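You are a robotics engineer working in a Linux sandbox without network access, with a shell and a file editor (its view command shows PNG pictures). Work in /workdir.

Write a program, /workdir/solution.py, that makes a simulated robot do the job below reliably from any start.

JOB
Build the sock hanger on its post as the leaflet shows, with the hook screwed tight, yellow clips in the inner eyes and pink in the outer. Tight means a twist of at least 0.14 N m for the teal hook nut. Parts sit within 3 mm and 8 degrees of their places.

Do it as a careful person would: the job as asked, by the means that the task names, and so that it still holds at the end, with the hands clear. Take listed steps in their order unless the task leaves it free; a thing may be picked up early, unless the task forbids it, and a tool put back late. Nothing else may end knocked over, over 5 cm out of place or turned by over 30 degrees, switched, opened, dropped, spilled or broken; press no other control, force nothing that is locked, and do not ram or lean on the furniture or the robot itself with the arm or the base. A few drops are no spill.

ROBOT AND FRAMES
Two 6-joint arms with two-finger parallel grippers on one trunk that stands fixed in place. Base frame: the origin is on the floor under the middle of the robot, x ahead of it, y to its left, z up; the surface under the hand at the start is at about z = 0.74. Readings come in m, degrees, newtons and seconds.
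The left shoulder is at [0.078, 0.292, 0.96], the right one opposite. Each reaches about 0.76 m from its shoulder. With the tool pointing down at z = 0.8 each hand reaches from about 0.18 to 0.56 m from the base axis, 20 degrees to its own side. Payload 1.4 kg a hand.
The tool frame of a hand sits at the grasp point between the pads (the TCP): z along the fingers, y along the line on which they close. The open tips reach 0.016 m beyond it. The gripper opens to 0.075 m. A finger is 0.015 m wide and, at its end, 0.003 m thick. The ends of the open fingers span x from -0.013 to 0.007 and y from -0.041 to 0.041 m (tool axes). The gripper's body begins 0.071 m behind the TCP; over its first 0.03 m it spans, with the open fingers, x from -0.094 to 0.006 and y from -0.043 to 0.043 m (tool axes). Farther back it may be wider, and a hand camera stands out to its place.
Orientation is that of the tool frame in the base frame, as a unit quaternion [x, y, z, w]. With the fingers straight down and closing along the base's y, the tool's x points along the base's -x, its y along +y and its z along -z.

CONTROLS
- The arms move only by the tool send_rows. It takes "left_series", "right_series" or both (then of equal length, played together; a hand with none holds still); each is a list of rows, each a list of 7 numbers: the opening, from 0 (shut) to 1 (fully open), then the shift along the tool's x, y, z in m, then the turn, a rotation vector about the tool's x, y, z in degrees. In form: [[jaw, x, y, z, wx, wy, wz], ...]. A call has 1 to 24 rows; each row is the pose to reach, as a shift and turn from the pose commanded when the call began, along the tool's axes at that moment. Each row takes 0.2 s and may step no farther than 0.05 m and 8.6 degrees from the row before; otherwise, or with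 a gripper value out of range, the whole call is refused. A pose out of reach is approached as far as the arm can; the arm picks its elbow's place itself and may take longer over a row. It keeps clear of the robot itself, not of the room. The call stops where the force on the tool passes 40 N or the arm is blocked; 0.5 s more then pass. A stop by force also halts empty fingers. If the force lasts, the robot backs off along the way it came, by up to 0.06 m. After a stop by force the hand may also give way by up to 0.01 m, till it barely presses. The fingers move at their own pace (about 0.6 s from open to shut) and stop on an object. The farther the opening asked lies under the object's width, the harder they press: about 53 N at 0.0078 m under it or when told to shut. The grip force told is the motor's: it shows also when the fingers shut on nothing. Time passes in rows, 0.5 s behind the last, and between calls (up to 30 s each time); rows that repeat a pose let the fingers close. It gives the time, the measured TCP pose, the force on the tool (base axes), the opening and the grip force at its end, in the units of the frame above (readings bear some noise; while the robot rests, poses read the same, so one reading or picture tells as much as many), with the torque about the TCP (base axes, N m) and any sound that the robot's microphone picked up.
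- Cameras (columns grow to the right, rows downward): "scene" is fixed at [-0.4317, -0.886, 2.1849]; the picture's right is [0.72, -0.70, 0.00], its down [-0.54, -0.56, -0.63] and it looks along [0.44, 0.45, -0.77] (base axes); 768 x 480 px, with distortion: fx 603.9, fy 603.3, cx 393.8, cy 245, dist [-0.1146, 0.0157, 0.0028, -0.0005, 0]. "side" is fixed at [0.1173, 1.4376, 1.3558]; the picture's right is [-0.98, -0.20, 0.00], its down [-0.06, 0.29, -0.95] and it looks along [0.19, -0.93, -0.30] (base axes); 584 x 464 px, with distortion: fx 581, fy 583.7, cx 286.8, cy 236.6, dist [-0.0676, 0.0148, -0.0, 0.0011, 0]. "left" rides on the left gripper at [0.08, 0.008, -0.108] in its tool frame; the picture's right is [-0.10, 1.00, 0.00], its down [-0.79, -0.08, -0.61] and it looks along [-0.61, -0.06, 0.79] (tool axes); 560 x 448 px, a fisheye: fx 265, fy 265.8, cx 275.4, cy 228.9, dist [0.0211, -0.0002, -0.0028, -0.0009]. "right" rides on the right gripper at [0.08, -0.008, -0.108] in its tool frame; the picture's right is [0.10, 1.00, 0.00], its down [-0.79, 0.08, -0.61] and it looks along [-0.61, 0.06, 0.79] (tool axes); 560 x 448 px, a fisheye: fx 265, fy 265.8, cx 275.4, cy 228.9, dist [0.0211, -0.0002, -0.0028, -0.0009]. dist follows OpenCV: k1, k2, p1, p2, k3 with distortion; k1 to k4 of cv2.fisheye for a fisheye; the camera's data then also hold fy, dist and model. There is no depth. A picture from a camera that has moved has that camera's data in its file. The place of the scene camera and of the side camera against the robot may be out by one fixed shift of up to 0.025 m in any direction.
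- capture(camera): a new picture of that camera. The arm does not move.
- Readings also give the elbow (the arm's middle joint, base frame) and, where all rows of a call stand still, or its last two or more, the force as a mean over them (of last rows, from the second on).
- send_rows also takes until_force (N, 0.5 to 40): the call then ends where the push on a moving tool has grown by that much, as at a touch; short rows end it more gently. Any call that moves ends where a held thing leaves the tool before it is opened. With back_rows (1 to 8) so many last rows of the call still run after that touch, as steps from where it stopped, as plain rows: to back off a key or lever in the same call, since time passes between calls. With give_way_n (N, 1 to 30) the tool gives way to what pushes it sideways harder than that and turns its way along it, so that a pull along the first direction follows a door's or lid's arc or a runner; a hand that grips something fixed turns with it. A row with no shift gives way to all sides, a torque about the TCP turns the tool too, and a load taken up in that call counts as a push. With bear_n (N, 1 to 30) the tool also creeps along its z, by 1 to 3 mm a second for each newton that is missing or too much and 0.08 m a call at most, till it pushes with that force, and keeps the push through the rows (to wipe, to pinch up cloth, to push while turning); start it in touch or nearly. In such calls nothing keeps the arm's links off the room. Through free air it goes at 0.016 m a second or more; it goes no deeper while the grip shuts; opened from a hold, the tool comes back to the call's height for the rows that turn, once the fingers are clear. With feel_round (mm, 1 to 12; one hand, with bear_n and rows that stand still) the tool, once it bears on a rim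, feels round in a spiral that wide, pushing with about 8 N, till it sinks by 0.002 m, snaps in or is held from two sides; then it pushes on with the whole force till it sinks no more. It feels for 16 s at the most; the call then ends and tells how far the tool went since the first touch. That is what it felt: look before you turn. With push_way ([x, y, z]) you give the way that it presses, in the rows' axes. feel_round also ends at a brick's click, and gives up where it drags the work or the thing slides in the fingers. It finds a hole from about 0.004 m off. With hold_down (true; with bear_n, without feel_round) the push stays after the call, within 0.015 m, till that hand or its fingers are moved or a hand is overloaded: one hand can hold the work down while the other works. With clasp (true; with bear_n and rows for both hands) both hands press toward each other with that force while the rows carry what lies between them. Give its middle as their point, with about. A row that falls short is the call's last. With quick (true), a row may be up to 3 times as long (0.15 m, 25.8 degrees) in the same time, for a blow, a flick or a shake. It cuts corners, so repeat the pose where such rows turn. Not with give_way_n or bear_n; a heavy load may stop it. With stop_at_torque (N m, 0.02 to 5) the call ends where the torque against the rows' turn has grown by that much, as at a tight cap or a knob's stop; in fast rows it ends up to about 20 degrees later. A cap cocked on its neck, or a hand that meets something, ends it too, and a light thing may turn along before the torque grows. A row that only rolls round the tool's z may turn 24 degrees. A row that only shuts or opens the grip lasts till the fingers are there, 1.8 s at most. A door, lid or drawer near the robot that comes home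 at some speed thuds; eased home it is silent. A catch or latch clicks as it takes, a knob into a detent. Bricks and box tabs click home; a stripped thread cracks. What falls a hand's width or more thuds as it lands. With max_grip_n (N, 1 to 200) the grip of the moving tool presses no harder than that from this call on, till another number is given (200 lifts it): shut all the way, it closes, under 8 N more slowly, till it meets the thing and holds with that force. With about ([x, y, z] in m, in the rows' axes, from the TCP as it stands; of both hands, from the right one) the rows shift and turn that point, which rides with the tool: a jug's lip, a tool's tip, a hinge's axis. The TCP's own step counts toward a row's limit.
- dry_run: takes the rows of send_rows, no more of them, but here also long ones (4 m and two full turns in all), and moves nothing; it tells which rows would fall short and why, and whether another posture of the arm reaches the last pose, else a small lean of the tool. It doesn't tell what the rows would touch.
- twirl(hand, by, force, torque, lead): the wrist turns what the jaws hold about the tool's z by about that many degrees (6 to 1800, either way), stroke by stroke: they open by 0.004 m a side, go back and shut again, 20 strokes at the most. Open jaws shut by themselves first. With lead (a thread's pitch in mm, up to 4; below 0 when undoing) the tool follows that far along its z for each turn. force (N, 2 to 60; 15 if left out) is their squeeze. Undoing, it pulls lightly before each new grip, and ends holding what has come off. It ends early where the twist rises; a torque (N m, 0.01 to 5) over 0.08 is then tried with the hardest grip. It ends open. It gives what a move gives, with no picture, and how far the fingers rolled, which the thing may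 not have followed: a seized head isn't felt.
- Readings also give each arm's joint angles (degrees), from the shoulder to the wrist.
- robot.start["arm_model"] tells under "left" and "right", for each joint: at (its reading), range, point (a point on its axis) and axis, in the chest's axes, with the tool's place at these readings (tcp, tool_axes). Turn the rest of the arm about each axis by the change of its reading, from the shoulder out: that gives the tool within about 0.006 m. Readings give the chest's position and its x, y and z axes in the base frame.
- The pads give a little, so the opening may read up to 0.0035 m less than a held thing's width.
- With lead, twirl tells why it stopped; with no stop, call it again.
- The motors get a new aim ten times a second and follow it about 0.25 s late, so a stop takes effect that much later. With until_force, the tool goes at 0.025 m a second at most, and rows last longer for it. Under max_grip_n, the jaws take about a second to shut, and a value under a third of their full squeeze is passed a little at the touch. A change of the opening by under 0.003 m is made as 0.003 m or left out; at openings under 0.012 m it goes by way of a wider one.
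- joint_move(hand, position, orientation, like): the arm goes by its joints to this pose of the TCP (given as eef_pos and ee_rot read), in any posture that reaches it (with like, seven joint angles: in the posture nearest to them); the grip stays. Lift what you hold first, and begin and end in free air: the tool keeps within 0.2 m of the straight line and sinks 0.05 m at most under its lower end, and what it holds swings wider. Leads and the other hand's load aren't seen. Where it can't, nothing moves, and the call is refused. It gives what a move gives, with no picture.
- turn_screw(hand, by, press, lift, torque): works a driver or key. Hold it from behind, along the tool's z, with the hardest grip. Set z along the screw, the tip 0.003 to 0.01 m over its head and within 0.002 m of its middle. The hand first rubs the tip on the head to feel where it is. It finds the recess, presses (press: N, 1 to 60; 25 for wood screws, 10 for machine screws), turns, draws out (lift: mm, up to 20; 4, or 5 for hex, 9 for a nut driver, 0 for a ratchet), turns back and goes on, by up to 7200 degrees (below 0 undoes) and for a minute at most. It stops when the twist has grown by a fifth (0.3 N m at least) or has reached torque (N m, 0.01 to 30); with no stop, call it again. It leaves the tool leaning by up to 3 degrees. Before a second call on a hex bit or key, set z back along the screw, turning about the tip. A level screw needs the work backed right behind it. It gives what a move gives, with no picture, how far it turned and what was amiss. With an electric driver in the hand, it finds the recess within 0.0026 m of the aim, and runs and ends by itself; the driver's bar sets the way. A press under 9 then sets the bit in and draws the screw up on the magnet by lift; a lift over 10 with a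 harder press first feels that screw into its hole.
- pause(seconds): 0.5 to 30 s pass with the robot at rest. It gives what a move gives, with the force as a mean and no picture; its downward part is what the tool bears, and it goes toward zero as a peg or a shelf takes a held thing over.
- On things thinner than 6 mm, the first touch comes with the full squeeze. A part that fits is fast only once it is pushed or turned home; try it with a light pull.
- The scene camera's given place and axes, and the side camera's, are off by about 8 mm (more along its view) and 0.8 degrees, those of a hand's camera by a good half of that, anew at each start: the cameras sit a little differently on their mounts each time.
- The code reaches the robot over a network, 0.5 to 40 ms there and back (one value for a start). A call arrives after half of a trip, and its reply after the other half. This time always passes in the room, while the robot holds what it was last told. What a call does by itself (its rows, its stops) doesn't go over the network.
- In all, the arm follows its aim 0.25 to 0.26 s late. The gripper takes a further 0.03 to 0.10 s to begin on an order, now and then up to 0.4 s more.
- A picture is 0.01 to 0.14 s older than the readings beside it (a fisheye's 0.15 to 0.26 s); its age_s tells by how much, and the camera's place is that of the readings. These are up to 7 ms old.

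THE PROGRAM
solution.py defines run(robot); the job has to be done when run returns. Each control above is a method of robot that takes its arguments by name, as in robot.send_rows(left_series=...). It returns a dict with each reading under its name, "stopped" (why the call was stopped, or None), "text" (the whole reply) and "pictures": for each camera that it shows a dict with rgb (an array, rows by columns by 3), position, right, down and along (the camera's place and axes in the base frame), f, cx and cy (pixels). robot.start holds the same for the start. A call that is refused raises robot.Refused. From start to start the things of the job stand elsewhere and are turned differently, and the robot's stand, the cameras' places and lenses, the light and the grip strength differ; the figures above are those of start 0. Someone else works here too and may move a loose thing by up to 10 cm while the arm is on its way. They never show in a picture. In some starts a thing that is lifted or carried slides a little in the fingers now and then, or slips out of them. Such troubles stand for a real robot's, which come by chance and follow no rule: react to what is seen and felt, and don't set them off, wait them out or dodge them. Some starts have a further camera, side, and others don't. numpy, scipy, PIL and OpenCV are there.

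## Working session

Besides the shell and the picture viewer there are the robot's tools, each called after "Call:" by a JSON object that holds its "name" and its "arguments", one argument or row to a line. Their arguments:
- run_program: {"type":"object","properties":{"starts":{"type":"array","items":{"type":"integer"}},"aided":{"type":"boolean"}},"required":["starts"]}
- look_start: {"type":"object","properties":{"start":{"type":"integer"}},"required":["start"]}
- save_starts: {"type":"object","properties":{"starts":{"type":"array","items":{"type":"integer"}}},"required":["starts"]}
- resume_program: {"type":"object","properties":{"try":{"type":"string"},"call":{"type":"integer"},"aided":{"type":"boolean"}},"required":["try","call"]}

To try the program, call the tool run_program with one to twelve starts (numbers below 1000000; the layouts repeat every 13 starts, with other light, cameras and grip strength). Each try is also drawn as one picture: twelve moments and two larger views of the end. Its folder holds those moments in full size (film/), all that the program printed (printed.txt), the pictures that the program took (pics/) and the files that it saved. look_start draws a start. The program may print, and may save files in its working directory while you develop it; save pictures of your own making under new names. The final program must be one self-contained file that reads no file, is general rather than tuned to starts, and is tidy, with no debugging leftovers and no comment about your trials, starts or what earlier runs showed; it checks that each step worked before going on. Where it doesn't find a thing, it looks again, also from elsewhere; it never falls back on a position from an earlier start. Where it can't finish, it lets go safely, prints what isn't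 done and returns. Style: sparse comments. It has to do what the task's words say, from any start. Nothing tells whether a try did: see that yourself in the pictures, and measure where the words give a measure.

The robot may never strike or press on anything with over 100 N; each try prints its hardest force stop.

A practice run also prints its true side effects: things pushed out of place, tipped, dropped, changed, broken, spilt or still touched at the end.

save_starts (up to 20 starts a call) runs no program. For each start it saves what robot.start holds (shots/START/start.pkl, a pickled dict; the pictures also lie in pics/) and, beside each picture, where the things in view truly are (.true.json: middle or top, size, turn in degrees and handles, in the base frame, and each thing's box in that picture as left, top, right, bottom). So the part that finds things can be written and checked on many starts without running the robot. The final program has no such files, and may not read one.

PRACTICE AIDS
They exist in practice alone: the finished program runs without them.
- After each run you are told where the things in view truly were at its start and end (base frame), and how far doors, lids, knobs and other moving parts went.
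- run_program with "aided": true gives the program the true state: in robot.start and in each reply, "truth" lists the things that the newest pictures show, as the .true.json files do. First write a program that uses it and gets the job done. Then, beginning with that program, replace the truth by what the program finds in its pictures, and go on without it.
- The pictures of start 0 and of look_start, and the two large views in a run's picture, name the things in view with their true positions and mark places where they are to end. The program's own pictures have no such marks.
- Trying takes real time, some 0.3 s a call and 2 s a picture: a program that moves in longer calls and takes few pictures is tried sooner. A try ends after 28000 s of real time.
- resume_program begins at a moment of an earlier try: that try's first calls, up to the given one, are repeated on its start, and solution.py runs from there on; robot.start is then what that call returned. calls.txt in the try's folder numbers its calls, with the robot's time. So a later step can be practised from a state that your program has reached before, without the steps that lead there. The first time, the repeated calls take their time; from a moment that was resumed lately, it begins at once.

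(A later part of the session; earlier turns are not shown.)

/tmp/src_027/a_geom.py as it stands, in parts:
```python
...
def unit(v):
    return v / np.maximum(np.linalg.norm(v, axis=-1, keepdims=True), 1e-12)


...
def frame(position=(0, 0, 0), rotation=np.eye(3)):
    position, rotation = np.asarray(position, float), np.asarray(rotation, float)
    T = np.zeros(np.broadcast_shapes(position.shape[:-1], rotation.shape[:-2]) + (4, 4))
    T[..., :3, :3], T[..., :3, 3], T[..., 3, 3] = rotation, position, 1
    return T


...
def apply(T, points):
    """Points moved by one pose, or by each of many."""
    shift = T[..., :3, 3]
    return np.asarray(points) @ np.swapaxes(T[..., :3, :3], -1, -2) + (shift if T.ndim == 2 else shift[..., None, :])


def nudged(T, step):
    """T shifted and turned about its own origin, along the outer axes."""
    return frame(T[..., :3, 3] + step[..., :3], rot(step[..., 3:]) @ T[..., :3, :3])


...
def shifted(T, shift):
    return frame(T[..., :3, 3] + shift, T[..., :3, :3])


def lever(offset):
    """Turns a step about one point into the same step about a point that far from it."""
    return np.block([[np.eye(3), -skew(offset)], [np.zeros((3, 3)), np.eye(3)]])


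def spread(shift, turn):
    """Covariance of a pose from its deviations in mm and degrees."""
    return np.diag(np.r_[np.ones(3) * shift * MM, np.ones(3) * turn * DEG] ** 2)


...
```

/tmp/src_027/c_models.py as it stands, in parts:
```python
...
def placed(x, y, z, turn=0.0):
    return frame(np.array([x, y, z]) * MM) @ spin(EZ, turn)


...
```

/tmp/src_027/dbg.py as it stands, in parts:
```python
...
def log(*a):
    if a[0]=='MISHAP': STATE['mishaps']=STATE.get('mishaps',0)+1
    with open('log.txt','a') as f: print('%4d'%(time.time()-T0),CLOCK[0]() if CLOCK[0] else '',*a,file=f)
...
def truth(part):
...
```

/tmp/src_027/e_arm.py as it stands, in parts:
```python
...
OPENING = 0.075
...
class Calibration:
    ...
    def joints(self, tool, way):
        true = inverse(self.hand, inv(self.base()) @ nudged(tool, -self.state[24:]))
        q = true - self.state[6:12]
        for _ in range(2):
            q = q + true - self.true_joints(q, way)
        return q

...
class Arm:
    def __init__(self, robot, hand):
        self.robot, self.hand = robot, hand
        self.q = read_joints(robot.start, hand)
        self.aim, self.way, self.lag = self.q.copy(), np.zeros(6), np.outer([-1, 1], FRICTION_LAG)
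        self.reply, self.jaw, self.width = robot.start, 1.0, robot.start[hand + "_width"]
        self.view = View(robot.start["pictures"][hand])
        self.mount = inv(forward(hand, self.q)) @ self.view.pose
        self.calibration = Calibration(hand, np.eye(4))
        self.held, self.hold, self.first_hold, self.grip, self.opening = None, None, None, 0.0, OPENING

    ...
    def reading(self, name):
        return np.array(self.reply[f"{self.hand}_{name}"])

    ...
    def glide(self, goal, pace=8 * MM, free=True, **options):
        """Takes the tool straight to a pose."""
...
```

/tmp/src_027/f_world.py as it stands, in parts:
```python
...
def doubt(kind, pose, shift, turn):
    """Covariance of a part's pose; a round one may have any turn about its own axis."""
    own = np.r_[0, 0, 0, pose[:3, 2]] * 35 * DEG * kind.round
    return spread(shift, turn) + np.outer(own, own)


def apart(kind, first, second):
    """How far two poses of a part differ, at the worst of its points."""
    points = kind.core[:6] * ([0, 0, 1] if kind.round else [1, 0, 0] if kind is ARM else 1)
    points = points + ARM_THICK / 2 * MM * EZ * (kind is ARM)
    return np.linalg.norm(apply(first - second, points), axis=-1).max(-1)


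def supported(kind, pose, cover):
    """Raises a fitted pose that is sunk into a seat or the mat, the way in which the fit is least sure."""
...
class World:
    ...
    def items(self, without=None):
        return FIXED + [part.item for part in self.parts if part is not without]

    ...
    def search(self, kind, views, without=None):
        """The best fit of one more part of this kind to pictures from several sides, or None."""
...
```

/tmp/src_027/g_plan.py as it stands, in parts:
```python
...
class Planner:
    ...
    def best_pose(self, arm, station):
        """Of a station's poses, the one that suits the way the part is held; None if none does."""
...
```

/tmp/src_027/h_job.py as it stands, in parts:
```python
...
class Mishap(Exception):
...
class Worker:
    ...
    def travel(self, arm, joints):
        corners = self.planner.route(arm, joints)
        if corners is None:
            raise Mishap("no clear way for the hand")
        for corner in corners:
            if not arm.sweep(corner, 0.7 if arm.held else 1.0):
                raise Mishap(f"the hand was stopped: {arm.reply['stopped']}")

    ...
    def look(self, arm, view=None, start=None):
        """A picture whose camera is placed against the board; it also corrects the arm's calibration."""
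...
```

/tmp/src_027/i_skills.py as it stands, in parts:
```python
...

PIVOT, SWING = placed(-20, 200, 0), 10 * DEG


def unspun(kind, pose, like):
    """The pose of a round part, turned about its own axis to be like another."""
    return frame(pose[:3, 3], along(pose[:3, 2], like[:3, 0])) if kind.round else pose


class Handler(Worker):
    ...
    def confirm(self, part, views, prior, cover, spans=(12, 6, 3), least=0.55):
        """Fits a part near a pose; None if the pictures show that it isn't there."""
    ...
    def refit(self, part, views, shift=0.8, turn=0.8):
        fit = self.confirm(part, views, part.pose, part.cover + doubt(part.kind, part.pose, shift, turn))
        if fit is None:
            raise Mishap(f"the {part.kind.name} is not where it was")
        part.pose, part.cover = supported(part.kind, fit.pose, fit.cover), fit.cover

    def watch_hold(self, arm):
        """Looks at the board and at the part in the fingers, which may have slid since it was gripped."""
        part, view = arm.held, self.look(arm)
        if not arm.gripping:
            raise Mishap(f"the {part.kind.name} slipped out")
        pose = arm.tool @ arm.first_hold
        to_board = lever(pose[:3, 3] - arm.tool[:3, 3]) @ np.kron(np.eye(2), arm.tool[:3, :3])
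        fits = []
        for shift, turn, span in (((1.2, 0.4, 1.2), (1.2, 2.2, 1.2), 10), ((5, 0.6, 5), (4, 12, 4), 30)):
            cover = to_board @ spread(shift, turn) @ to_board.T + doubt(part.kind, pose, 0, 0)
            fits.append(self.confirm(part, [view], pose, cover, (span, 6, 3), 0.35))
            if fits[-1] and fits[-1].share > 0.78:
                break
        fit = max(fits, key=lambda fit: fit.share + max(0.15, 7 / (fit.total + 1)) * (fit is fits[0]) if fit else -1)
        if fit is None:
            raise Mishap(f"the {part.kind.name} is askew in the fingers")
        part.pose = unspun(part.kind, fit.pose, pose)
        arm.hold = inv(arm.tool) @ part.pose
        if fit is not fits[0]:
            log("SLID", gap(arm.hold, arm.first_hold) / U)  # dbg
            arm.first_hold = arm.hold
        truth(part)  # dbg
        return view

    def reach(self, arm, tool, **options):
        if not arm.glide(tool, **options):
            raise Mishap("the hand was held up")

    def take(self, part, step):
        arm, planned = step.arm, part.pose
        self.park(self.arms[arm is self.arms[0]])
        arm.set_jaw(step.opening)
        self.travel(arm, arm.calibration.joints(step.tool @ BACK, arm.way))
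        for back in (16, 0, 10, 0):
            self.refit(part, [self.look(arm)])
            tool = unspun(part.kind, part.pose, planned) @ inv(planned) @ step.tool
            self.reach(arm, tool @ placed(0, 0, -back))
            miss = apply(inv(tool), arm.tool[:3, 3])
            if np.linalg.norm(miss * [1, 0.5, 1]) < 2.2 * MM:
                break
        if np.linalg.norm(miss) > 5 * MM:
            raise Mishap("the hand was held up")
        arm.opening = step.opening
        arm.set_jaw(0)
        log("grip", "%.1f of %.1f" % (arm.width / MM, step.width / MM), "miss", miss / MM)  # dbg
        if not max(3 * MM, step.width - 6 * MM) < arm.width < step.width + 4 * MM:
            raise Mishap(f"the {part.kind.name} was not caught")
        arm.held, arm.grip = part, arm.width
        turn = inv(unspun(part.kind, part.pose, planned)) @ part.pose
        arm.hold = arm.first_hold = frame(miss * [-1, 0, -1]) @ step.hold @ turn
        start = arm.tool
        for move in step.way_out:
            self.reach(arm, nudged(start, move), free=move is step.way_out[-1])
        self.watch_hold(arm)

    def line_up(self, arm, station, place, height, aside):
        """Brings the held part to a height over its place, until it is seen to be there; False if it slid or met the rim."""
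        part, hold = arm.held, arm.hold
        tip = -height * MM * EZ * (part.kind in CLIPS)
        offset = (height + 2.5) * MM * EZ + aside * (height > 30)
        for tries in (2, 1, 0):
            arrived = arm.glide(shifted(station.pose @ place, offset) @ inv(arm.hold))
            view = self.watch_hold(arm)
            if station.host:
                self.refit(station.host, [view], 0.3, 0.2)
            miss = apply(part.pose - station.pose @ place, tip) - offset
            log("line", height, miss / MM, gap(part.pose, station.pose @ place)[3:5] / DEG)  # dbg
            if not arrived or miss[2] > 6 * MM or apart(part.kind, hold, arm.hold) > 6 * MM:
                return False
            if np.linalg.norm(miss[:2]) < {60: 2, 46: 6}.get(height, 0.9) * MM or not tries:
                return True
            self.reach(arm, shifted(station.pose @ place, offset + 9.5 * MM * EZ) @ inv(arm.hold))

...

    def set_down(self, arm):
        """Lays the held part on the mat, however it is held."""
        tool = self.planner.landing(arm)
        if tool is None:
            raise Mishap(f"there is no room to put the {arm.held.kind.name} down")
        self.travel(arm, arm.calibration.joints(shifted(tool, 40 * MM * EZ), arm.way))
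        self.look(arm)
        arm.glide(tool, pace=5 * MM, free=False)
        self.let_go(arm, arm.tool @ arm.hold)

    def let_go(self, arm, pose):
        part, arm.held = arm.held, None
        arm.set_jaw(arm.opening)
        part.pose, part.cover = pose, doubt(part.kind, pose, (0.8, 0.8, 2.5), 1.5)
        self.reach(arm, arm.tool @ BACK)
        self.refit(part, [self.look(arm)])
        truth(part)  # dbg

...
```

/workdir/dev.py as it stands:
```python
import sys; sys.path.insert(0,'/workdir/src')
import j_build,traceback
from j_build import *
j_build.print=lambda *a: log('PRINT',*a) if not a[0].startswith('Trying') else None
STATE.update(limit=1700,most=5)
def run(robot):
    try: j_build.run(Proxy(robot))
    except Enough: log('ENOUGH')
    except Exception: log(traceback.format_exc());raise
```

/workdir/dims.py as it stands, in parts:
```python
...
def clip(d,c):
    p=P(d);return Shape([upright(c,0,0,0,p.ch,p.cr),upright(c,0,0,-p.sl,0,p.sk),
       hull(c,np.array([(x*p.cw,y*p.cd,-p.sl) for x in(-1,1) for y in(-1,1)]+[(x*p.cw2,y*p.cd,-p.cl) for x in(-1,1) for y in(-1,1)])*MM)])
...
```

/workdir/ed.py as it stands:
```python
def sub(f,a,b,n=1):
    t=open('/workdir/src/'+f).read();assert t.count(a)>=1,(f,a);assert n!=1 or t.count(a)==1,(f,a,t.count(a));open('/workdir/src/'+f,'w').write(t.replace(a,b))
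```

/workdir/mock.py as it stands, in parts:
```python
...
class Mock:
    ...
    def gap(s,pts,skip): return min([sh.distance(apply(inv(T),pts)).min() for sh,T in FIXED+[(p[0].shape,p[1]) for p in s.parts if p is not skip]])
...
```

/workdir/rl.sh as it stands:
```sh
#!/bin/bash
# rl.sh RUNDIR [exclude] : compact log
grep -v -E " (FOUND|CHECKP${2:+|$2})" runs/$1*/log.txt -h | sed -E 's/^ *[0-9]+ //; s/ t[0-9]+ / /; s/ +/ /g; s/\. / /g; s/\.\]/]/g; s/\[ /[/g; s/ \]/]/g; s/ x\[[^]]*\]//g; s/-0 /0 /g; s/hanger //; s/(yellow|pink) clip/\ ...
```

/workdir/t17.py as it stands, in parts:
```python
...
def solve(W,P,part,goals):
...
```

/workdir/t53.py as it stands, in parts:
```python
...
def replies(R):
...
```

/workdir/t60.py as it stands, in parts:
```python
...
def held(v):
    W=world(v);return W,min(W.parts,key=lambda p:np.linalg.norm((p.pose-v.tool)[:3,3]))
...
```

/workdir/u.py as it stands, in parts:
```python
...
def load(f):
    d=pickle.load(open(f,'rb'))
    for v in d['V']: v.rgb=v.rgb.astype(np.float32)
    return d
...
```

```bash
cd /workdir; cat > t63.py <<'E'
import pickle,numpy as np,collections
res=pickle.load(open('/tmp/res0.pkl','rb'))+pickle.load(open('/tmp/res1.pkl','rb'))
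def ok(r): 
    plain=r[0]>.75 and r[1]>30;least=.35
    return r[3]<(.4 if plain else .15) and (r[0]>least or r[2]<16)
def old(a,g,b):
    if ok(a) and a[0]>.78: return a
    va=a[0]+max(.15,7/(a[2]+1)) if ok(a) else -1;vb=b[0] if ok(b) else -1
    return None if max(va,vb)<0 else a if va>=vb else b
def mk(n,wt,pg,pl,stop=-1,wm=.5):
    def f(*rows):
        ref=max(r[4] for r in rows)+30
        cs=[min(n,r[2]*.6)*(1-r[0])+wm*r[7]+pen-wt*(r[4]-r[5])/ref if ok(r) else 1e9 for r,pen in zip(rows,(0,pg,pl))]
        if ok(rows[0]) and rows[0][0]>.8 and rows[0][7]<stop: return rows[0]
        return rows[int(np.argmin(cs))] if min(cs)<1e8 else None
    return f
def ev(name,f):
    S=collections.defaultdict(lambda:np.zeros(3,int))
    for R,c,k,s,up,row in res:
        r=f(*row);S[(('U' if up>.8 else 'L') if 'clip' in k else 'O',s)]+=[r is None,r is not None and r[6]>3,r is not None and r[6]>6]
    print('%-26s'%str(name),' '.join('%s%d %-10s'%(k+(','.join(map(str,v)),)) for k,v in sorted(S.items())))
print(collections.Counter((('U' if up>.8 else 'L') if 'clip' in k else 'O') for R,c,k,s,up,row in res if s==0))
if __name__=='__main__':
  ev('old',old);ev('oracle',lambda *a:min(a,key=lambda r:r[6]));ev('narrow',lambda a,g,b:a if ok(a) else None);ev('grav',lambda a,g,b:g if ok(g) else None)
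  for n in (15,25):
    for wt in (0,20,50):
      for pg,pl in ((1,3),(2,5),(1,7)): ev((n,wt,pg,pl),mk(n,wt,pg,pl))
E
python3 t63.py
```

```text
Counter({'U': 313, 'O': 217, 'L': 36})
old                        L0 0,4,0      L1 1,14,6     L2 0,12,5     O0 0,4,1      O1 3,58,39    O2 0,39,17    U0 0,13,3     U1 1,44,17    U2 1,119,79  
oracle                     L0 0,3,0      L1 0,2,0      L2 0,8,2      O0 0,3,0      O1 0,10,6     O2 0,17,3     U0 0,7,1      U1 0,11,4     U2 0,56,37   
narrow                     L0 0,4,0      L1 5,16,12    L2 1,14,7     O0 0,4,0      O1 20,76,65   O2 4,47,30    U0 0,13,2     U1 13,65,18   U2 2,136,98  
grav                       L0 0,15,4     L1 0,7,0      L2 2,15,7     O0 1,38,18    O1 2,16,7     O2 3,63,35    U0 0,26,8     U1 0,21,8     U2 1,97,61   
(15, 0, 1, 3)              L0 0,7,1      L1 0,6,0      L2 0,11,5     O0 0,3,0      O1 0,16,7     O2 0,35,8     U0 0,9,3      U1 0,23,7     U2 1,89,63   
(15, 0, 2, 5)              L0 0,5,0      L1 0,7,2      L2 0,12,6     O0 0,3,0      O1 0,15,7     O2 0,31,7     U0 0,10,2     U1 0,25,6     U2 1,106,73  
(15, 0, 1, 7)              L0 0,7,1      L1 0,7,0      L2 0,13,6     O0 0,4,0      O1 0,17,8     O2 0,40,14    U0 0,9,2      U1 0,23,6     U2 1,107,77  
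(15, 20, 1, 3)             L0 0,6,1      L1 0,6,0      L2 0,10,2     O0 0,12,4     O1 0,21,9     O2 0,36,9     U0 0,11,3     U1 0,23,7     U2 1,76,51   
(15, 20, 2, 5)             L0 0,5,0      L1 0,6,0      L2 0,12,5     O0 0,12,4     O1 0,21,9     O2 0,33,9     U0 0,10,2     U1 0,23,6     U2 1,88,59   
(15, 20, 1, 7)             L0 0,6,1      L1 0,7,0      L2 0,11,4     O0 0,12,4     O1 0,21,10    O2 0,34,10    U0 0,10,3     U1 0,23,6     U2 1,89,59   
(15, 50, 1, 3)             L0 0,6,1      L1 0,6,0      L2 0,10,2     O0 0,12,4     O1 0,21,9     O2 0,38,10    U0 0,14,5     U1 0,24,7     U2 1,73,49   
(15, 50, 2, 5)             L0 0,5,0      L1 0,6,0      L2 0,10,4     O0 0,12,4     O1 0,21,9     O2 0,34,9     U0 0,13,3     U1 0,23,7     U2 1,78,51   
(15, 50, 1, 7)             L0 0,6,1      L1 0,7,0      L2 0,11,4     O0 0,12,4     O1 0,23,10    O2 0,35,9     U0 0,12,4     U1 0,24,7     U2 1,81,53   
(25, 0, 1, 3)              L0 0,7,1      L1 0,6,0      L2 0,10,4     O0 0,4,0      O1 0,16,7     O2 0,35,10    U0 0,11,3     U1 0,24,8     U2 1,83,58   
(25, 0, 2, 5)              L0 0,6,1      L1 0,6,1      L2 0,10,4     O0 0,3,0      O1 0,16,8     O2 0,31,8     U0 0,9,2      U1 0,24,6     U2 1,97,66   
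(25, 0, 1, 7)              L0 0,7,1      L1 0,6,0      L2 0,12,5     O0 0,4,0      O1 0,15,7     O2 0,34,11    U0 0,11,2     U1 0,21,6     U2 1,100,69  
(25, 20, 1, 3)             L0 0,6,1      L1 0,6,0      L2 0,10,2     O0 0,13,4     O1 0,21,9     O2 0,35,9     U0 0,11,3     U1 0,23,7     U2 1,76,50   
(25, 20, 2, 5)             L0 0,6,1      L1 0,6,1      L2 0,9,3      O0 0,12,4     O1 0,21,9     O2 0,34,9     U0 0,10,2     U1 0,23,6     U2 1,82,54   
(25, 20, 1, 7)             L0 0,6,1      L1 0,6,0      L2 0,11,4     O0 0,13,4     O1 0,20,9     O2 0,33,9     U0 0,10,2     U1 0,22,6     U2 1,86,56   
(25, 50, 1, 3)             L0 0,6,1      L1 0,6,0      L2 0,10,2     O0 0,13,4     O1 0,20,9     O2 0,35,8     U0 0,13,5     U1 0,24,7     U2 1,73,49   
(25, 50, 2, 5)             L0 0,6,1      L1 0,6,0      L2 0,10,3     O0 0,12,4     O1 0,21,9     O2 0,32,8     U0 0,13,4     U1 0,24,7     U2 1,78,51   
(25, 50, 1, 7)             L0 0,6,1      L1 0,6,0      L2 0,10,3     O0 0,13,4     O1 0,21,9     O2 0,34,8     U0 0,12,3     U1 0,24,7     U2 1,82,54   
```

```bash
cd /workdir; ./rl.sh 027_start144 "look" | grep -E "^c(78[0-9]|79[0-9]|80[0-9]) "; ./rl.sh 027_start149 "look" | grep -E "^c(18[0-9]|19[0-9]|20[0-9]|21[0-9]) " ; grep -E "^--- |right_width|right_grip" runs/027_start144/replies.txt | sed -n '/--- 785/,/--- 800/p' | paste - - - | cut -c1-120
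```

```text
c782 cf pink 0.95 54 abs 0.00 [-0.4 0.5 0.3 -1.9 0.5 -7.1]
c782 TRUTH [95.4 -94.7 804] yaw -159 tilt 0 m-t [-0.2 -0.4 0]
c782 STEP pink [15.2 -312.9 817] z[-0.02 0 1] right at [12 -314 837] tilt 31 head 15 c7.9 [97.5 92 827] z[0 0 1]
c784 cf pink 0.97 66 abs 0.00 [0.3 0.5 -0.1 1.2 0.6 -20.9]
c786 cf pink 0.92 57 abs 0.00 [0.1 -0.1 -0.3 -0.1 0.2 3.1]
c788 grip 20.2 of 21.2 miss [0.9 0 -1]
c790 cf pink 0.83 57 abs 0.00 [0.1 0 -0.7 0.1 0.7 -3]
c790 TRUTH [14.9 -311.7 863] yaw -88 tilt 1 m-t [0.8 -0.2 -0.1]
c794 cf pink 0.73 54 abs 0.01 [0.4 0.2 -0.8 1.1 -0.2 -1.6]
c794 cf pink 0.59 41 abs 0.01 [2.5 1.3 -9.5 2.3 -4.4 -2.3]
c794 TRUTH [97.8 93.5 875] yaw -87 tilt 1 m-t [0.2 0.5 -0.6]
c796 cf pink 0.92 61 abs 0.00 [0.3 0 -0.8 0.7 0.4 -2.8]
c796 TRUTH [97.8 92.5 870] yaw -87 tilt 2 m-t [-0.2 0 -0.4]
c796 cf arm 0.93 71 abs 0.01 [0.4 0.6 -0.5 -0.6 -0.4 0.8]
c796 line 60 [0.6 -1 3.2] [0 0.8]
c798 cf pink 0.75 41 abs 0.00 [0.3 0.1 -0.7 -0.1 0.6 6.8]
c798 cf pink 0.75 40 abs 0.00 [1.3 0.4 -1.3 0.2 -0.2 7.7]
c798 TRUTH [95.8 93.4 851] yaw -86 tilt 2 m-t [0.3 0.6 -0.7]
c798 cf arm 0.97 68 abs 0.00 [0.5 -0.1 -0.6 -0.2 -0.1 0.2]
c798 line 46 [-0.3 0.5 -1.8] [-0.3 0.4]
c800 cf pink 0.91 43 abs 0.01 [0.2 0 -0.8 -1 1.4 20.7]
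c800 TRUTH [96.8 94.4 820] yaw -86 tilt 1 m-t [-0.7 -0.1 0.1]
c800 cf arm 0.95 70 abs 0.02 [0.7 0.1 -0.8 0.2 -0.1 0.2]
c800 line 10 [0 0.8 4.1] [-0.4 0.2]
c802 cf pink 0.98 48 abs 0.00 [0.1 -0.1 -0.7 -0.1 0.5 10.5]
c802 TRUTH [95.8 94.4 804] yaw -86 tilt 1 m-t [-0.4 0 -0.1]
c802 seat [-0.9 0.5 0.4 0.9 -0.5 0.1] [-1.3 -0.1 2.6]
c805 cf pink 1.00 53 abs 0.00 [-0.6 0.7 0.1 0.4 0.2 34.9]
c805 TRUTH [95.8 94.4 804] yaw -86 tilt 0 m-t [-0.6 0 0]
c182 cf arm 0.96 67 abs 0.00 [1 -1.4 -1.4 -0.2 0.2 0.4]
c182 TRUTH [56 -56 822] yaw -44 tilt 0 m-t [0.6 -0.7 0]
c182 STEP arm [-134.8 199.4 759.2] z[0 0.01 1] right at [-53 199 771] tilt 10 head 0 c7.3 [-14.2 14.2 817] z[0 0 1]
c185 cf arm 0.90 121 abs 0.00 [0.3 -0.1 0.3 0.7 0.4 0]
c187 cf arm 0.92 146 abs 0.00 [-0.2 0.1 -0.1 1 0 -0]
c189 grip 13.3 of 14.0 miss [1.2 -1.8 1.1]
c191 cf arm 0.94 111 abs 0.01 [0 0.8 0.7 0.7 0.8 -0.5]
c191 TRUTH [-77 196 792] yaw -1 tilt 0 m-t [0.9 0.8 -0.3]
c196 cf arm 0.87 81 abs 0.01 [-0.5 0.1 -4.2 1 2.1 0]
c196 TRUTH [-60 56 846] yaw 135 tilt 5 m-t [-0.6 0.7 0.2]
c198 cf arm 0.73 75 abs 0.00 [-0.4 -0.1 -4.5 1.3 2.5 -0]
c198 cf arm 0.79 79 abs 0.00 [-0.6 -0.2 -4.7 0.6 3.8 -0.2]
c198 TRUTH [-58 57 833] yaw 135 tilt 2 m-t [0.2 0.4 0]
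c198 line 9 [-1.1 0.9 -1] [0.3 0.5]
c201 cf arm 0.84 89 abs 0.00 [-0.5 -0.2 -4.8 1.5 3 -0.2]
c201 TRUTH [-57 56 833] yaw 135 tilt 1 m-t [0.1 1 0.1]
c201 line 9 [-0.4 0.3 -1] [0.1 0.6]
c203 cf arm 0.80 86 abs 0.00 [-0.4 -0.1 -5 1.5 3.1 -0.1]
c203 TRUTH [-56 56 821] yaw 135 tilt 1 m-t [0 0.7 1]
c203 seat [0.5 -0.1 0 0.1 -0.2 -0.2] [0.1 0 2.4]
c206 cf arm 0.98 152 abs 0.00 [0.6 0.2 0.5 -0.5 -0.2 -0.1]
c206 TRUTH [-56 56 822] yaw 135 tilt 0 m-t [0 0.9 0]
c206 STEP arm [-134.7 256.4 759.3] z[0 0 1] right at [-53 256 771] tilt 10 head 0 c8.5 [-14.2 -14.2 817] z[0 0 1]
c209 cf arm 0.91 122 abs 0.00 [0.3 -0.1 0.2 0.7 0.3 -0]
c211 cf arm 0.86 115 abs 0.00 [-0.1 -0.2 0.3 0.8 0.3 0.1]
c213 grip 13.3 of 14.0 miss [-1 1.4 -1.3]
c215 cf arm 0.89 102 abs 0.01 [1.7 -0.1 3.3 0.6 1.1 0.1]
c215 TRUTH [-75 258 788] yaw 0 tilt 1 m-t [1 -0.4 0.1]
c215 MISHAP the arm did not go in
--- 785 send_rows {} 	right_width: 0.0355	right_grip_force: 0.1
--- 787 send_rows {} 	right_width: 0.0355	right_grip_force: 0.0
--- 788 send_rows {} 	right_width: 0.0202	right_grip_force: 57.9
--- 789 send_rows {} 	right_width: 0.0202	right_grip_force: 58.5
--- 791 send_rows {} 	right_width: 0.0202	right_grip_force: 58.1
--- 792 send_rows {} 	right_width: 0.0202	right_grip_force: 57.7
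--- 793 send_rows {} 	right_width: 0.0202	right_grip_force: 58.1
--- 795 send_rows {} 	right_width: 0.0202	right_grip_force: 58.2
--- 797 send_rows {} 	right_width: 0.0202	right_grip_force: 57.6
--- 799 send_rows {} 	right_width: 0.0202	right_grip_force: 57.5
--- 801 send_rows {} 	right_width: 0.0202	right_grip_force: 57.7
--- 803 send_rows {} 	right_width: 0.0352	right_grip_force: 0.1
--- 804 send_rows {} 	right_width: 0.0352	right_grip_force: 0.1
--- 806 send_rows {} 	right_width: 0.0352	right_grip_force: 0.1
--- 807 send_rows {} 	right_width: 0.0352	right_grip_force: 0.1
--- 808 send_rows {} 	right_width: 0.075	right_grip_force: 0.1
--- 810 send_rows {} 	right_width: 0.075	right_grip_force: 0.0
--- 811 send_rows {} 	right_width: 0.075	right_grip_force: 0.0
--- 813 send_rows {} 	right_width: 0.0551	right_grip_force: 0.0
--- 814 send_rows {} 	right_width: 0.0551	right_grip_force: 0.0
--- 815 send_rows {} 	right_width: 0.0551	right_grip_force: 0.1
--- 817 send_rows {} 	right_width: 0.0551	right_grip_force: 0.1
--- 818 send_rows {} 	right_width: 0.0279	right_grip_force: 57.7
--- 819 send_rows {} 	right_width: 0.0282	right_grip_force: 57.6
--- 820 joint_move {'hand': 'right', 'position': [0.40798225787425, -0.5908903630235068, 0.8212972736011424], 'like': [-
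--- 821 send_rows {} 	right_width: 0.0551	right_grip_force: 0.0
--- 822 send_rows {} 	right_width: 0.0551	right_grip_force: 0.1
--- 823 send_rows {} 	right_width: 0.0551	right_grip_force: 0.1
--- 824 send_rows {} 	right_width: 0.075	right_grip_force: 0.0
--- 826 send_rows {} 	right_width: 0.075	right_grip_force: 0.1
--- 828 send_rows {} 	right_width: 0.0551	right_grip_force: 0.1
--- 829 send_rows {} 	right_width: 0.0551	right_grip_force: 0.1
--- 831 send_rows {} 	right_width: 0.0551	right_grip_force: 0.1
--- 832 send_rows {} 	right_width: 0.0279	right_grip_force: 58.7
--- 833 send_rows {} 	right_width: 0.0281	right_grip_force: 57.9
--- 834 joint_move {'hand': 'right', 'position': [0.4104050371713402, -0.5935930322938503, 0.8213941928103998], 'like': 
--- 835 send_rows {} 	right_width: 0.0551	right_grip_force: 0.0
--- 836 send_rows {} 	right_width: 0.0551	right_grip_force: 0.2
--- 837 send_rows {} 	right_width: 0.0551	right_grip_force: 0.1
--- 838 send_rows {} 	right_width: 0.075	right_grip_force: 0.0
--- 840 send_rows {} 	right_width: 0.075	right_grip_force: 0.1
--- 842 send_rows {} 	right_width: 0.075	right_grip_force: 0.1
--- 843 send_rows {} 	right_width: 0.075	right_grip_force: 0.2
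--- 845 send_rows {} 	right_width: 0.075	right_grip_force: 0.1
--- 846 send_rows {} 	right_width: 0.075	right_grip_force: 0.0
--- 848 send_rows {} 	right_width: 0.0551	right_grip_force: 0.2
--- 849 send_rows {} 	right_width: 0.0551	right_grip_force: 0.1
--- 850 send_rows {} 	right_width: 0.0551	right_grip_force: 0.0
--- 851 send_rows {} 	right_width: 0.0551	right_grip_force: 0.1
--- 853 send_rows {} 	right_width: 0.0551	right_grip_force: 0.2
--- 854 send_rows {} 	right_width: 0.0279	right_grip_force: 58.1
--- 855 send_rows {} 	right_width: 0.0282	right_grip_force: 57.7
--- 856 joint_move {'hand': 'right', 'position': [0.4133863246538905, -0.5941953916802073, 0.82060581796144], 'like': [-
--- 857 send_rows {} 	right_width: 0.0553	right_grip_force: 0.1
--- 858 send_rows {} 	right_width: 0.0553	right_grip_force: 0.2
--- 859 send_rows {} 	right_width: 0.0553	right_grip_force: 0.0
--- 860 send_rows {} 	right_width: 0.075	right_grip_force: 0.2
--- 862 send_rows {} 	right_width: 0.075	right_grip_force: 0.0
--- 864 send_rows {} 	right_width: 0.0551	right_grip_force: 0.0
--- 865 send_rows {} 	right_width: 0.0551	right_grip_force: 0.0
--- 867 send_rows {} 	right_width: 0.0551	right_grip_force: 0.0
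--- 868 send_rows {} 	right_width: 0.0279	right_grip_force: 57.5
--- 869 send_rows {} 	right_width: 0.0281	right_grip_force: 58.2
--- 870 joint_move {'hand': 'right', 'position': [0.4164095207568276, -0.5957027189383721, 0.8208070145577911], 'like': 
--- 871 send_rows {} 	right_width: 0.0551	right_grip_force: 0.0
--- 872 send_rows {} 	right_width: 0.0551	right_grip_force: 0.1
--- 873 send_rows {} 	right_width: 0.0551	right_grip_force: 0.0
--- 874 send_rows {} 	right_width: 0.075	right_grip_force: 0.1
--- 876 send_rows {} 	right_width: 0.075	right_grip_force: 0.0
--- 878 send_rows {} 	right_width: 0.075	right_grip_force: 0.0
--- 879 send_rows {} 	right_width: 0.075	right_grip_force: 0.0
--- 881 send_rows {} 	right_width: 0.075	right_grip_force: 0.1
--- 882 send_rows {} 	right_width: 0.075	right_grip_force: 0.0
--- 884 send_rows {} 	right_width: 0.075	right_grip_force: 0.1
--- 885 send_rows {} 	right_width: 0.075	right_grip_force: 0.0
--- 886 send_rows {} 	right_width: 0.075	right_grip_force: 0.0
```

```bash
cd /workdir; cat > /tmp/e1.py <<'E'
import sys; sys.path.insert(0,'/workdir')
from ed import sub
import re
t=open('/workdir/src/i_skills.py').read()
a=t.index('    def watch_hold(self, arm):');b=t.index('    def reach(self')
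t=t[:a]+'''    def watch_hold(self, arm, free=True):
        """Looks at the board and at the part in the fingers: held as before, sagged by its weight, or knocked askew."""
        part, before, view = arm.held, arm.view.tool, self.look(arm)
        kind, pads = part.kind, arm.tool @ PADS
        if not arm.gripping:
            raise Mishap(f"the {kind.name} slipped out")
        downs = -np.array([before[2, :3], pads[2, :3]]) * [1, 0, 1]
        levers = np.cross(apply(inv(PADS) @ arm.holds[0], kind.centre), downs) * EY
        sags = block_diag(5 * MM * downs, 8 * DEG * np.clip(levers / (15 * MM), -1, 1))
        guesses = [(hold, np.zeros(6), FIRM, 10, 0) for hold in arm.holds]
        guesses.append((arm.holds[0], sags.sum(0) / 2, FIRM + sags.T @ sags / 2, 16, 1.5))
        found = []
        for hold, step, cover, span, penalty in guesses + [(arm.holds[0], np.zeros(6), ASKEW, 30, 5)] * free:
            pose = arm.tool @ hold
            to_board = lever(pose[:3, 3] - pads[:3, 3]) @ np.kron(np.eye(2), pads[:3, :3])
            pose, cover = nudged(pose, to_board @ step), to_board @ cover @ to_board.T + doubt(kind, pose, 0, 0)
            fit = all(cost > 3 + penalty for cost, _, _ in found) and self.confirm(part, [view], pose, cover, (span, 6, 3), 0.35)
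            if fit:
                fitted = unspun(kind, fit.pose, pose)
                strain = gap(fitted, pose) @ np.linalg.solve(cover, gap(fitted, pose)) / 2
                found.append((min(20, 0.6 * fit.total) * (1 - fit.share) + strain + penalty, fitted, penalty > 0))
        if not found:
            raise Mishap(f"the {kind.name} is askew in the fingers")
        _, part.pose, slid = min(found, key=lambda option: option[0])
        arm.hold = inv(arm.tool) @ part.pose
        if slid:
            log("SLID", gap(arm.hold, arm.holds[0]) / U, [round(f[0], 1) for f in found])  # dbg
            arm.holds = [arm.hold, arm.holds[-1]]
        truth(part)  # dbg
        return view

'''+t[b:]
open('/workdir/src/i_skills.py','w').write(t)
sub('i_skills.py','''PIVOT, SWING = placed(-20, 200, 0), 10 * DEG
''','''PIVOT, SWING = placed(-20, 200, 0), 10 * DEG
PADS = placed(-2, 0, 8)
FIRM, ASKEW = spread((1.2, 0.4, 1.2), (1.2, 2.2, 1.2)), spread((5, 0.6, 5), (4, 12, 4))
''')
sub('i_skills.py','''        arm.hold = arm.first_hold = frame(miss * [-1, 0, -1]) @ step.hold @ turn
        start = arm.tool
''','''        arm.hold = frame(miss * [-1, 0, -1]) @ step.hold @ turn
        arm.holds, start = [arm.hold], arm.tool
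''')
sub('e_arm.py','self.held, self.hold, self.first_hold, self.grip, self.opening = None, None, None, 0.0, OPENING','self.held, self.hold, self.holds, self.grip, self.opening = None, None, [], 0.0, OPENING')
sub('i_skills.py','''        part.pose, part.cover = supported(part.kind, fit.pose, fit.cover), fit.cover

''','''        part.pose, part.cover = supported(part.kind, fit.pose, fit.cover), fit.cover
        return fit

''')
E
python3 /tmp/e1.py; cat >> t63.py <<'E'
def lazy(n,pg,pl,m):
    def f(*rows):
        found=[]
        for r,pen in zip(rows,(0,pg,pl)):
            if all(c>m+pen for c,_ in found) and ok(r): found.append((min(n,r[2]*.6)*(1-r[0])+.5*r[7]+pen,r))
        return min(found,key=lambda x:x[0])[1] if found else None
    return f
for m in (0,1,2,3,4): ev(('lazy',m),lazy(20,1.5,5,m));print(np.mean([min(20,r[0][2]*.6)*(1-r[0][0])+.5*r[0][7]>m+1.5 for *_,s,u,r in res if s==0]))
E
python3 t63.py | tail -10
```

```text
('lazy', 0)                L0 0,7,1      L1 0,6,0      L2 0,11,4     O0 0,3,0      O1 0,15,7     O2 0,31,8     U0 0,9,2      U1 0,23,6     U2 1,101,68  
0.696113074204947
('lazy', 1)                L0 0,6,1      L1 0,6,0      L2 0,11,4     O0 0,3,0      O1 0,15,7     O2 0,31,8     U0 0,9,2      U1 0,23,6     U2 1,101,68  
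0.44876325088339225
('lazy', 2)                L0 0,6,1      L1 0,6,0      L2 0,11,4     O0 0,3,0      O1 0,15,7     O2 0,31,8     U0 0,10,2     U1 0,23,6     U2 1,103,68  
0.26855123674911663
('lazy', 3)                L0 0,6,1      L1 0,6,0      L2 0,11,4     O0 0,3,0      O1 0,15,7     O2 0,31,8     U0 0,11,2     U1 0,23,6     U2 1,107,71  
0.16607773851590105
('lazy', 4)                L0 0,5,0      L1 0,6,0      L2 0,12,5     O0 0,3,0      O1 0,14,7     O2 0,33,9     U0 0,11,2     U1 0,23,5     U2 1,111,75  
0.09717314487632508
```

```bash
cd /workdir; cat > /tmp/e2.py <<'E'
import sys; sys.path.insert(0,'/workdir')
from ed import sub
sub('i_skills.py','all(cost > 3 + penalty for cost, _, _ in found)','all(cost > 2 + penalty for cost, _, _ in found)')
sub('i_skills.py','''                found.append((min(20, 0.6 * fit.total) * (1 - fit.share) + strain + penalty, fitted, penalty > 0))
''','''                cost = min(20, 0.6 * fit.total) * (1 - fit.share) + strain + penalty
                found.append((cost, fitted, inv(arm.tool) @ fitted if penalty else hold))
''')
sub('i_skills.py','''        _, part.pose, slid = min(found, key=lambda option: option[0])
        arm.hold = inv(arm.tool) @ part.pose
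        if slid:
            log("SLID", gap(arm.hold, arm.holds[0]) / U, [round(f[0], 1) for f in found])  # dbg
            arm.holds = [arm.hold, arm.holds[-1]]
''','''        _, part.pose, hold = min(found, key=lambda option: option[0])
        hold is arm.holds[0] or log("SLID", gap(hold, arm.holds[0]) / U, [round(f[0], 1) for f in found])  # dbg
        arm.hold = inv(arm.tool) @ part.pose
        arm.holds = [hold] if hold is arm.holds[-1] else [hold, arm.holds[-1]]
''')
E
python3 /tmp/e2.py; python3 - <<'E'
import pickle,numpy as np
np.set_printoptions(precision=2,suppress=True,linewidth=200)
res=pickle.load(open('/tmp/res0.pkl','rb'))+pickle.load(open('/tmp/res1.pkl','rb'))
for R,c,k,s,up,row in sorted(res,key=lambda r:r[:2]):
    if s==0 and up>.8 and 'clip' in k and row[0][6]>3: print(R,c,k,row[:,[0,2,6,7]].ravel())
E
```

```text
runs/026_start135 51 yellow clip [ 0.65 23.    3.3   1.57  0.95 40.    0.13  1.04  0.86 21.    9.66  1.5 ]
runs/026_start136 59 pink clip [ 0.88 17.    3.27  0.91  0.94 17.    3.24  2.37  0.82 17.    0.58  0.08]
runs/026_start138 208 yellow clip [ 0.67 15.    3.65  0.61  0.    0.    2.24  0.    0.92 13.   17.1   1.69]
runs/027_start144 54 yellow clip [ 0.77 66.    3.23  1.92  0.78 64.    3.32  4.2   0.77 64.    3.38  0.1 ]
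runs/027_start144 57 yellow clip [ 0.94 64.    3.61  1.3   0.92 63.    3.95  2.28  0.91 65.    3.73  0.25]
runs/027_start144 71 yellow clip [ 0.69 39.    3.29  6.55  0.88 40.    7.11  3.64  0.9  40.    9.4   1.14]
runs/027_start144 601 yellow clip [ 0.92 62.    5.03  7.33  0.9  60.    6.41  4.76  0.92 59.    6.21  0.7 ]
runs/027_start145 81 yellow clip [ 0.68 82.    4.65  2.82  0.69 77.    3.71  4.16  0.67 81.    4.87  0.4 ]
runs/027_start145 625 yellow clip [ 0.8  56.    7.23  7.83  0.78 55.    7.37  9.81  0.81 57.    7.36  0.54]
runs/027_start154 98 pink clip [ 0.67 42.    3.22  4.61  0.67 45.    3.93  8.87  0.65 43.    0.29  1.63]
runs/027_start154 503 yellow clip [ 0.87 52.    3.11  2.34  0.98 52.    0.29  1.93  0.89 37.    2.93  0.16]
runs/027_start154 528 yellow clip [ 0.81 37.    7.08  6.48  0.97 40.    0.2   1.79  0.97 39.    0.19  0.2 ]
runs/027_start154 604 pink clip [ 0.75 44.    4.16  3.77  0.74 46.    5.2   5.87  0.78 41.    5.59  0.46]
```

```bash
cd /workdir; cat > t67.py <<'E'
import glob,re,numpy as np
np.set_printoptions(precision=1,suppress=True,linewidth=200)
nums=lambda s:np.array(re.findall(r'-?\d+\.?\d*',s),float)
for R in sorted(glob.glob('runs/02[1-7]*')):
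    try: L=open(R+'/log.txt').read().split('\n')
    except: continue
    F={}
    for b in open(R+'/replies.txt').read().split('--- ')[1:]:
        c=int(b.split()[0]);F[c]={h:nums(re.search(h+r'_contact_force: (.*)',b).group(1)) for h in('left','right') if h+'_contact_force' in b}
    v=[];big=[]
    for i,l in enumerate(L):
        w=l.split()
        if len(w)<4: continue
        if w[3]=='STEP': hand='left' if ' left ' in l else 'right';kind=w[4]
        if w[3]=='line':
            c=int(w[1][1:])
            if c-1 in F:
                v.append(F[c-1][hand][2])
                if v[-1]>3: big.append('%s:%s:%s:%.0f'%(w[1],kind[:1],w[4],v[-1]))
    if v: print(R[5:],len(v),np.percentile(v,[0,10,50,90,100]),' '.join(big[:14]))
E
python3 t67.py
```

```text
021_start0 2 [0.9 1.  1.2 1.5 1.6] 
022_start0 155 [-2.  -0.1  1.   2.1  3.2] c1152:y:[:3
022_start10 66 [-0.6  0.3  1.1  1.9  4.9] c1080:y:[:5 c1083:y:[:5
022_start3 34 [0.  0.5 0.9 1.7 1.9] 
022_start7 6 [0.2 0.3 0.9 1.6 1.8] 
023_start3 8 [0.8 1.4 1.8 2.3 2.5] 
023_start4 60 [-1.6  0.   1.1  1.7  2.1] 
023_start7 65 [-0.7  0.3  1.1  2.   4.3] c467:y:46:3 c477:y:46:4 c484:y:46:3 c491:y:46:4
023_start9 72 [-1.   0.2  0.9  1.6  2.2] 
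026_start132 3 [0.9 1.  1.6 2.6 2.8] 
026_start135 69 [-0.3  0.4  1.2  1.9  3.2] c387:h:5.6:3
026_start136 5 [0.4 0.7 1.1 1.4 1.5] 
026_start138 33 [-1.1 -0.1  1.   4.   6.3] c466:h:5.6:4 c476:h:5.6:5 c487:h:5.6:6 c490:h:5.6:6
027_start144 54 [-1.  -0.3  0.8  1.7  2. ] 
027_start145 74 [-1.1  0.1  0.9  1.5  2.1] 
027_start149 56 [-1.2  0.   1.1  1.8  2.1] 
027_start154 64 [-1.   0.   0.8  1.8  8.5] c612:p:46:4 c624:p:46:8
```

```bash
cd /workdir; cat > /tmp/e3.py <<'E'
import sys; sys.path.insert(0,'/workdir')
from ed import sub
t=open('/workdir/src/i_skills.py').read()
a=t.index('    def line_up(self');b=t.index('    def set_down(self')
t=t[:a]+'''    def line_up(self, arm, station, place, aside):
        """Lowers the held part to just over its place, checking it at each entry height; False if it slid or met the rim."""
        part, hold, clip, shares = arm.held, arm.hold, arm.held.kind in CLIPS, [0]
        for height in station.entries:
            offset = (height + 2.5) * MM * EZ + aside * (height > 30)
            for tries in (2, 1, 0):
                arrived = arm.glide(shifted(station.pose @ place, offset) @ inv(arm.hold))
                pressing = clip and arm.reading("contact_force")[2] > 3.2
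                view = self.watch_hold(arm, not clip or height == station.entries[0])
                if station.host:
                    shares.append(0)
                    with contextlib.suppress(Mishap):
                        shares[-1] = self.refit(station.host, [view], 0.3, 0.2).share
                    pressing |= shares[-1] < max(0.3, min(0.75, max(shares) - 0.2))
                miss = apply(part.pose - station.pose @ place, -height * MM * EZ * clip) - offset
                log("line", height, miss / MM, gap(part.pose, station.pose @ place)[3:5] / DEG, "PRESSING" * int(pressing))  # dbg
                if not arrived or pressing or miss[2] > 6 * MM or apart(part.kind, hold, arm.hold) > 6 * MM:
                    return False
                if np.linalg.norm(miss[:2]) < {60: 2, 46: 6}.get(height, 0.9) * MM or not tries:
                    break
                self.reach(arm, shifted(station.pose @ place, offset + 9.5 * MM * EZ) @ inv(arm.hold))
        return True

    def put(self, arm, station):
        """Lowers the held part into a station; a clip that meets the rim is tried a little nearer and farther."""
        part, clip = arm.held, arm.held.kind in CLIPS
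        play = (2.5 if station.entries and not clip else 7) * MM
        for aside in np.array([0, 0, 4, -4, 0]) * MM:
            pose, hold = self.planner.best_pose(arm, station), arm.hold
            if pose is None:
                break
            place = inv(station.pose) @ pose
            self.travel(arm, arm.calibration.joints(shifted(pose, station.rise) @ inv(hold), arm.way))
            view = self.watch_hold(arm)
            if apart(part.kind, hold, arm.hold) > 6 * MM:
                continue
            if self.line_up(arm, station, place, aside * unit((pose - view.pose)[:3, 3] * [1, 1, 0])):
                pose = station.pose @ place
                if not station.entries:
                    self.reach(arm, shifted(pose, 9 * MM * EZ) @ inv(arm.hold))
                arm.glide(shifted(pose, (1 if station.host else -1.5) * MM * EZ) @ inv(arm.hold), pace=5 * MM, free=False)
                self.watch_hold(arm, not clip)
                log("seat", gap(part.pose, pose) / U, arm.reading("contact_force"))  # dbg
                miss = (part.pose - pose)[:3, 3]
                if miss[2] < play or part.kind is NUT and np.hypot(*miss[:2]) < 2.5 * MM:
                    return self.let_go(arm, pose)
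            self.reach(arm, shifted(arm.tool, (pose[2, 3] + station.rise[2] - part.pose[2, 3]) * EZ))
        raise Mishap(f"the {part.kind.name} did not go in")

'''+t[b:]
open('/workdir/src/i_skills.py','w').write(t)
E
python3 /tmp/e3.py; grep -n first_hold *.py src/*.py | head; (OMP_NUM_THREADS=1 timeout 560 python3 mock.py 7 /workdir/dev.py > /tmp/m7.out 2>&1 &  OMP_NUM_THREADS=1 TROUBLE=1 timeout 560 python3 mock.py 10 /workdir/dev.py > /tmp/m10.out 2>&1; wait); tail -n 3 /tmp/m7.out /tmp/m10.out; grep -E "MISHAP|SLID|PRESSING|PRINT|Error" /tmp/mock7/log.txt /tmp/mock10/log.txt | cut -c1-160; tail -n 1 /tmp/mock7/log.txt /tmp/mock10/log.txt
```

```text
==> /tmp/m7.out <==
MOCK hit -3.6 right [ -2.  -0. 843.] clamp disc
MOCK hit -3.8 right [ -2.  -0. 842.] clamp disc
mock: sim 700 s, 520 calls, real 227 s

==> /tmp/m10.out <==
MOCK hit -1.6 right [ -94. -312.  892.] yellow clip
MOCK slide
mock: sim 1701 s, 1017 calls, real 507 s
/tmp/mock7/log.txt: 226 c520 t700 PRINT The sock hanger is built.
/tmp/mock10/log.txt: 108 c181 t283 SLID [-0.5 -0.   3.2 -0.2 -6.2  0.1] [np.float64(13.0), np.float64(1.7)]
/tmp/mock10/log.txt: 117 c198 t300 MISHAP the clamp disc is not where it was
/tmp/mock10/log.txt: 238 c522 t829 MISHAP the yellow clip is not where it was
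/tmp/mock10/log.txt: 247 c541 t855 MISHAP the yellow clip is askew in the fingers
/tmp/mock10/log.txt: 248 c543 t857 SLID [ -2.6  -0.7  -0.2   4.2 -21.3  -1.2] [np.float64(8.5)]
==> /tmp/mock7/log.txt <==
 226 c520 t700 PRINT The sock hanger is built.

==> /tmp/mock10/log.txt <==
 506 c1017 t1701 ENOUGH
```

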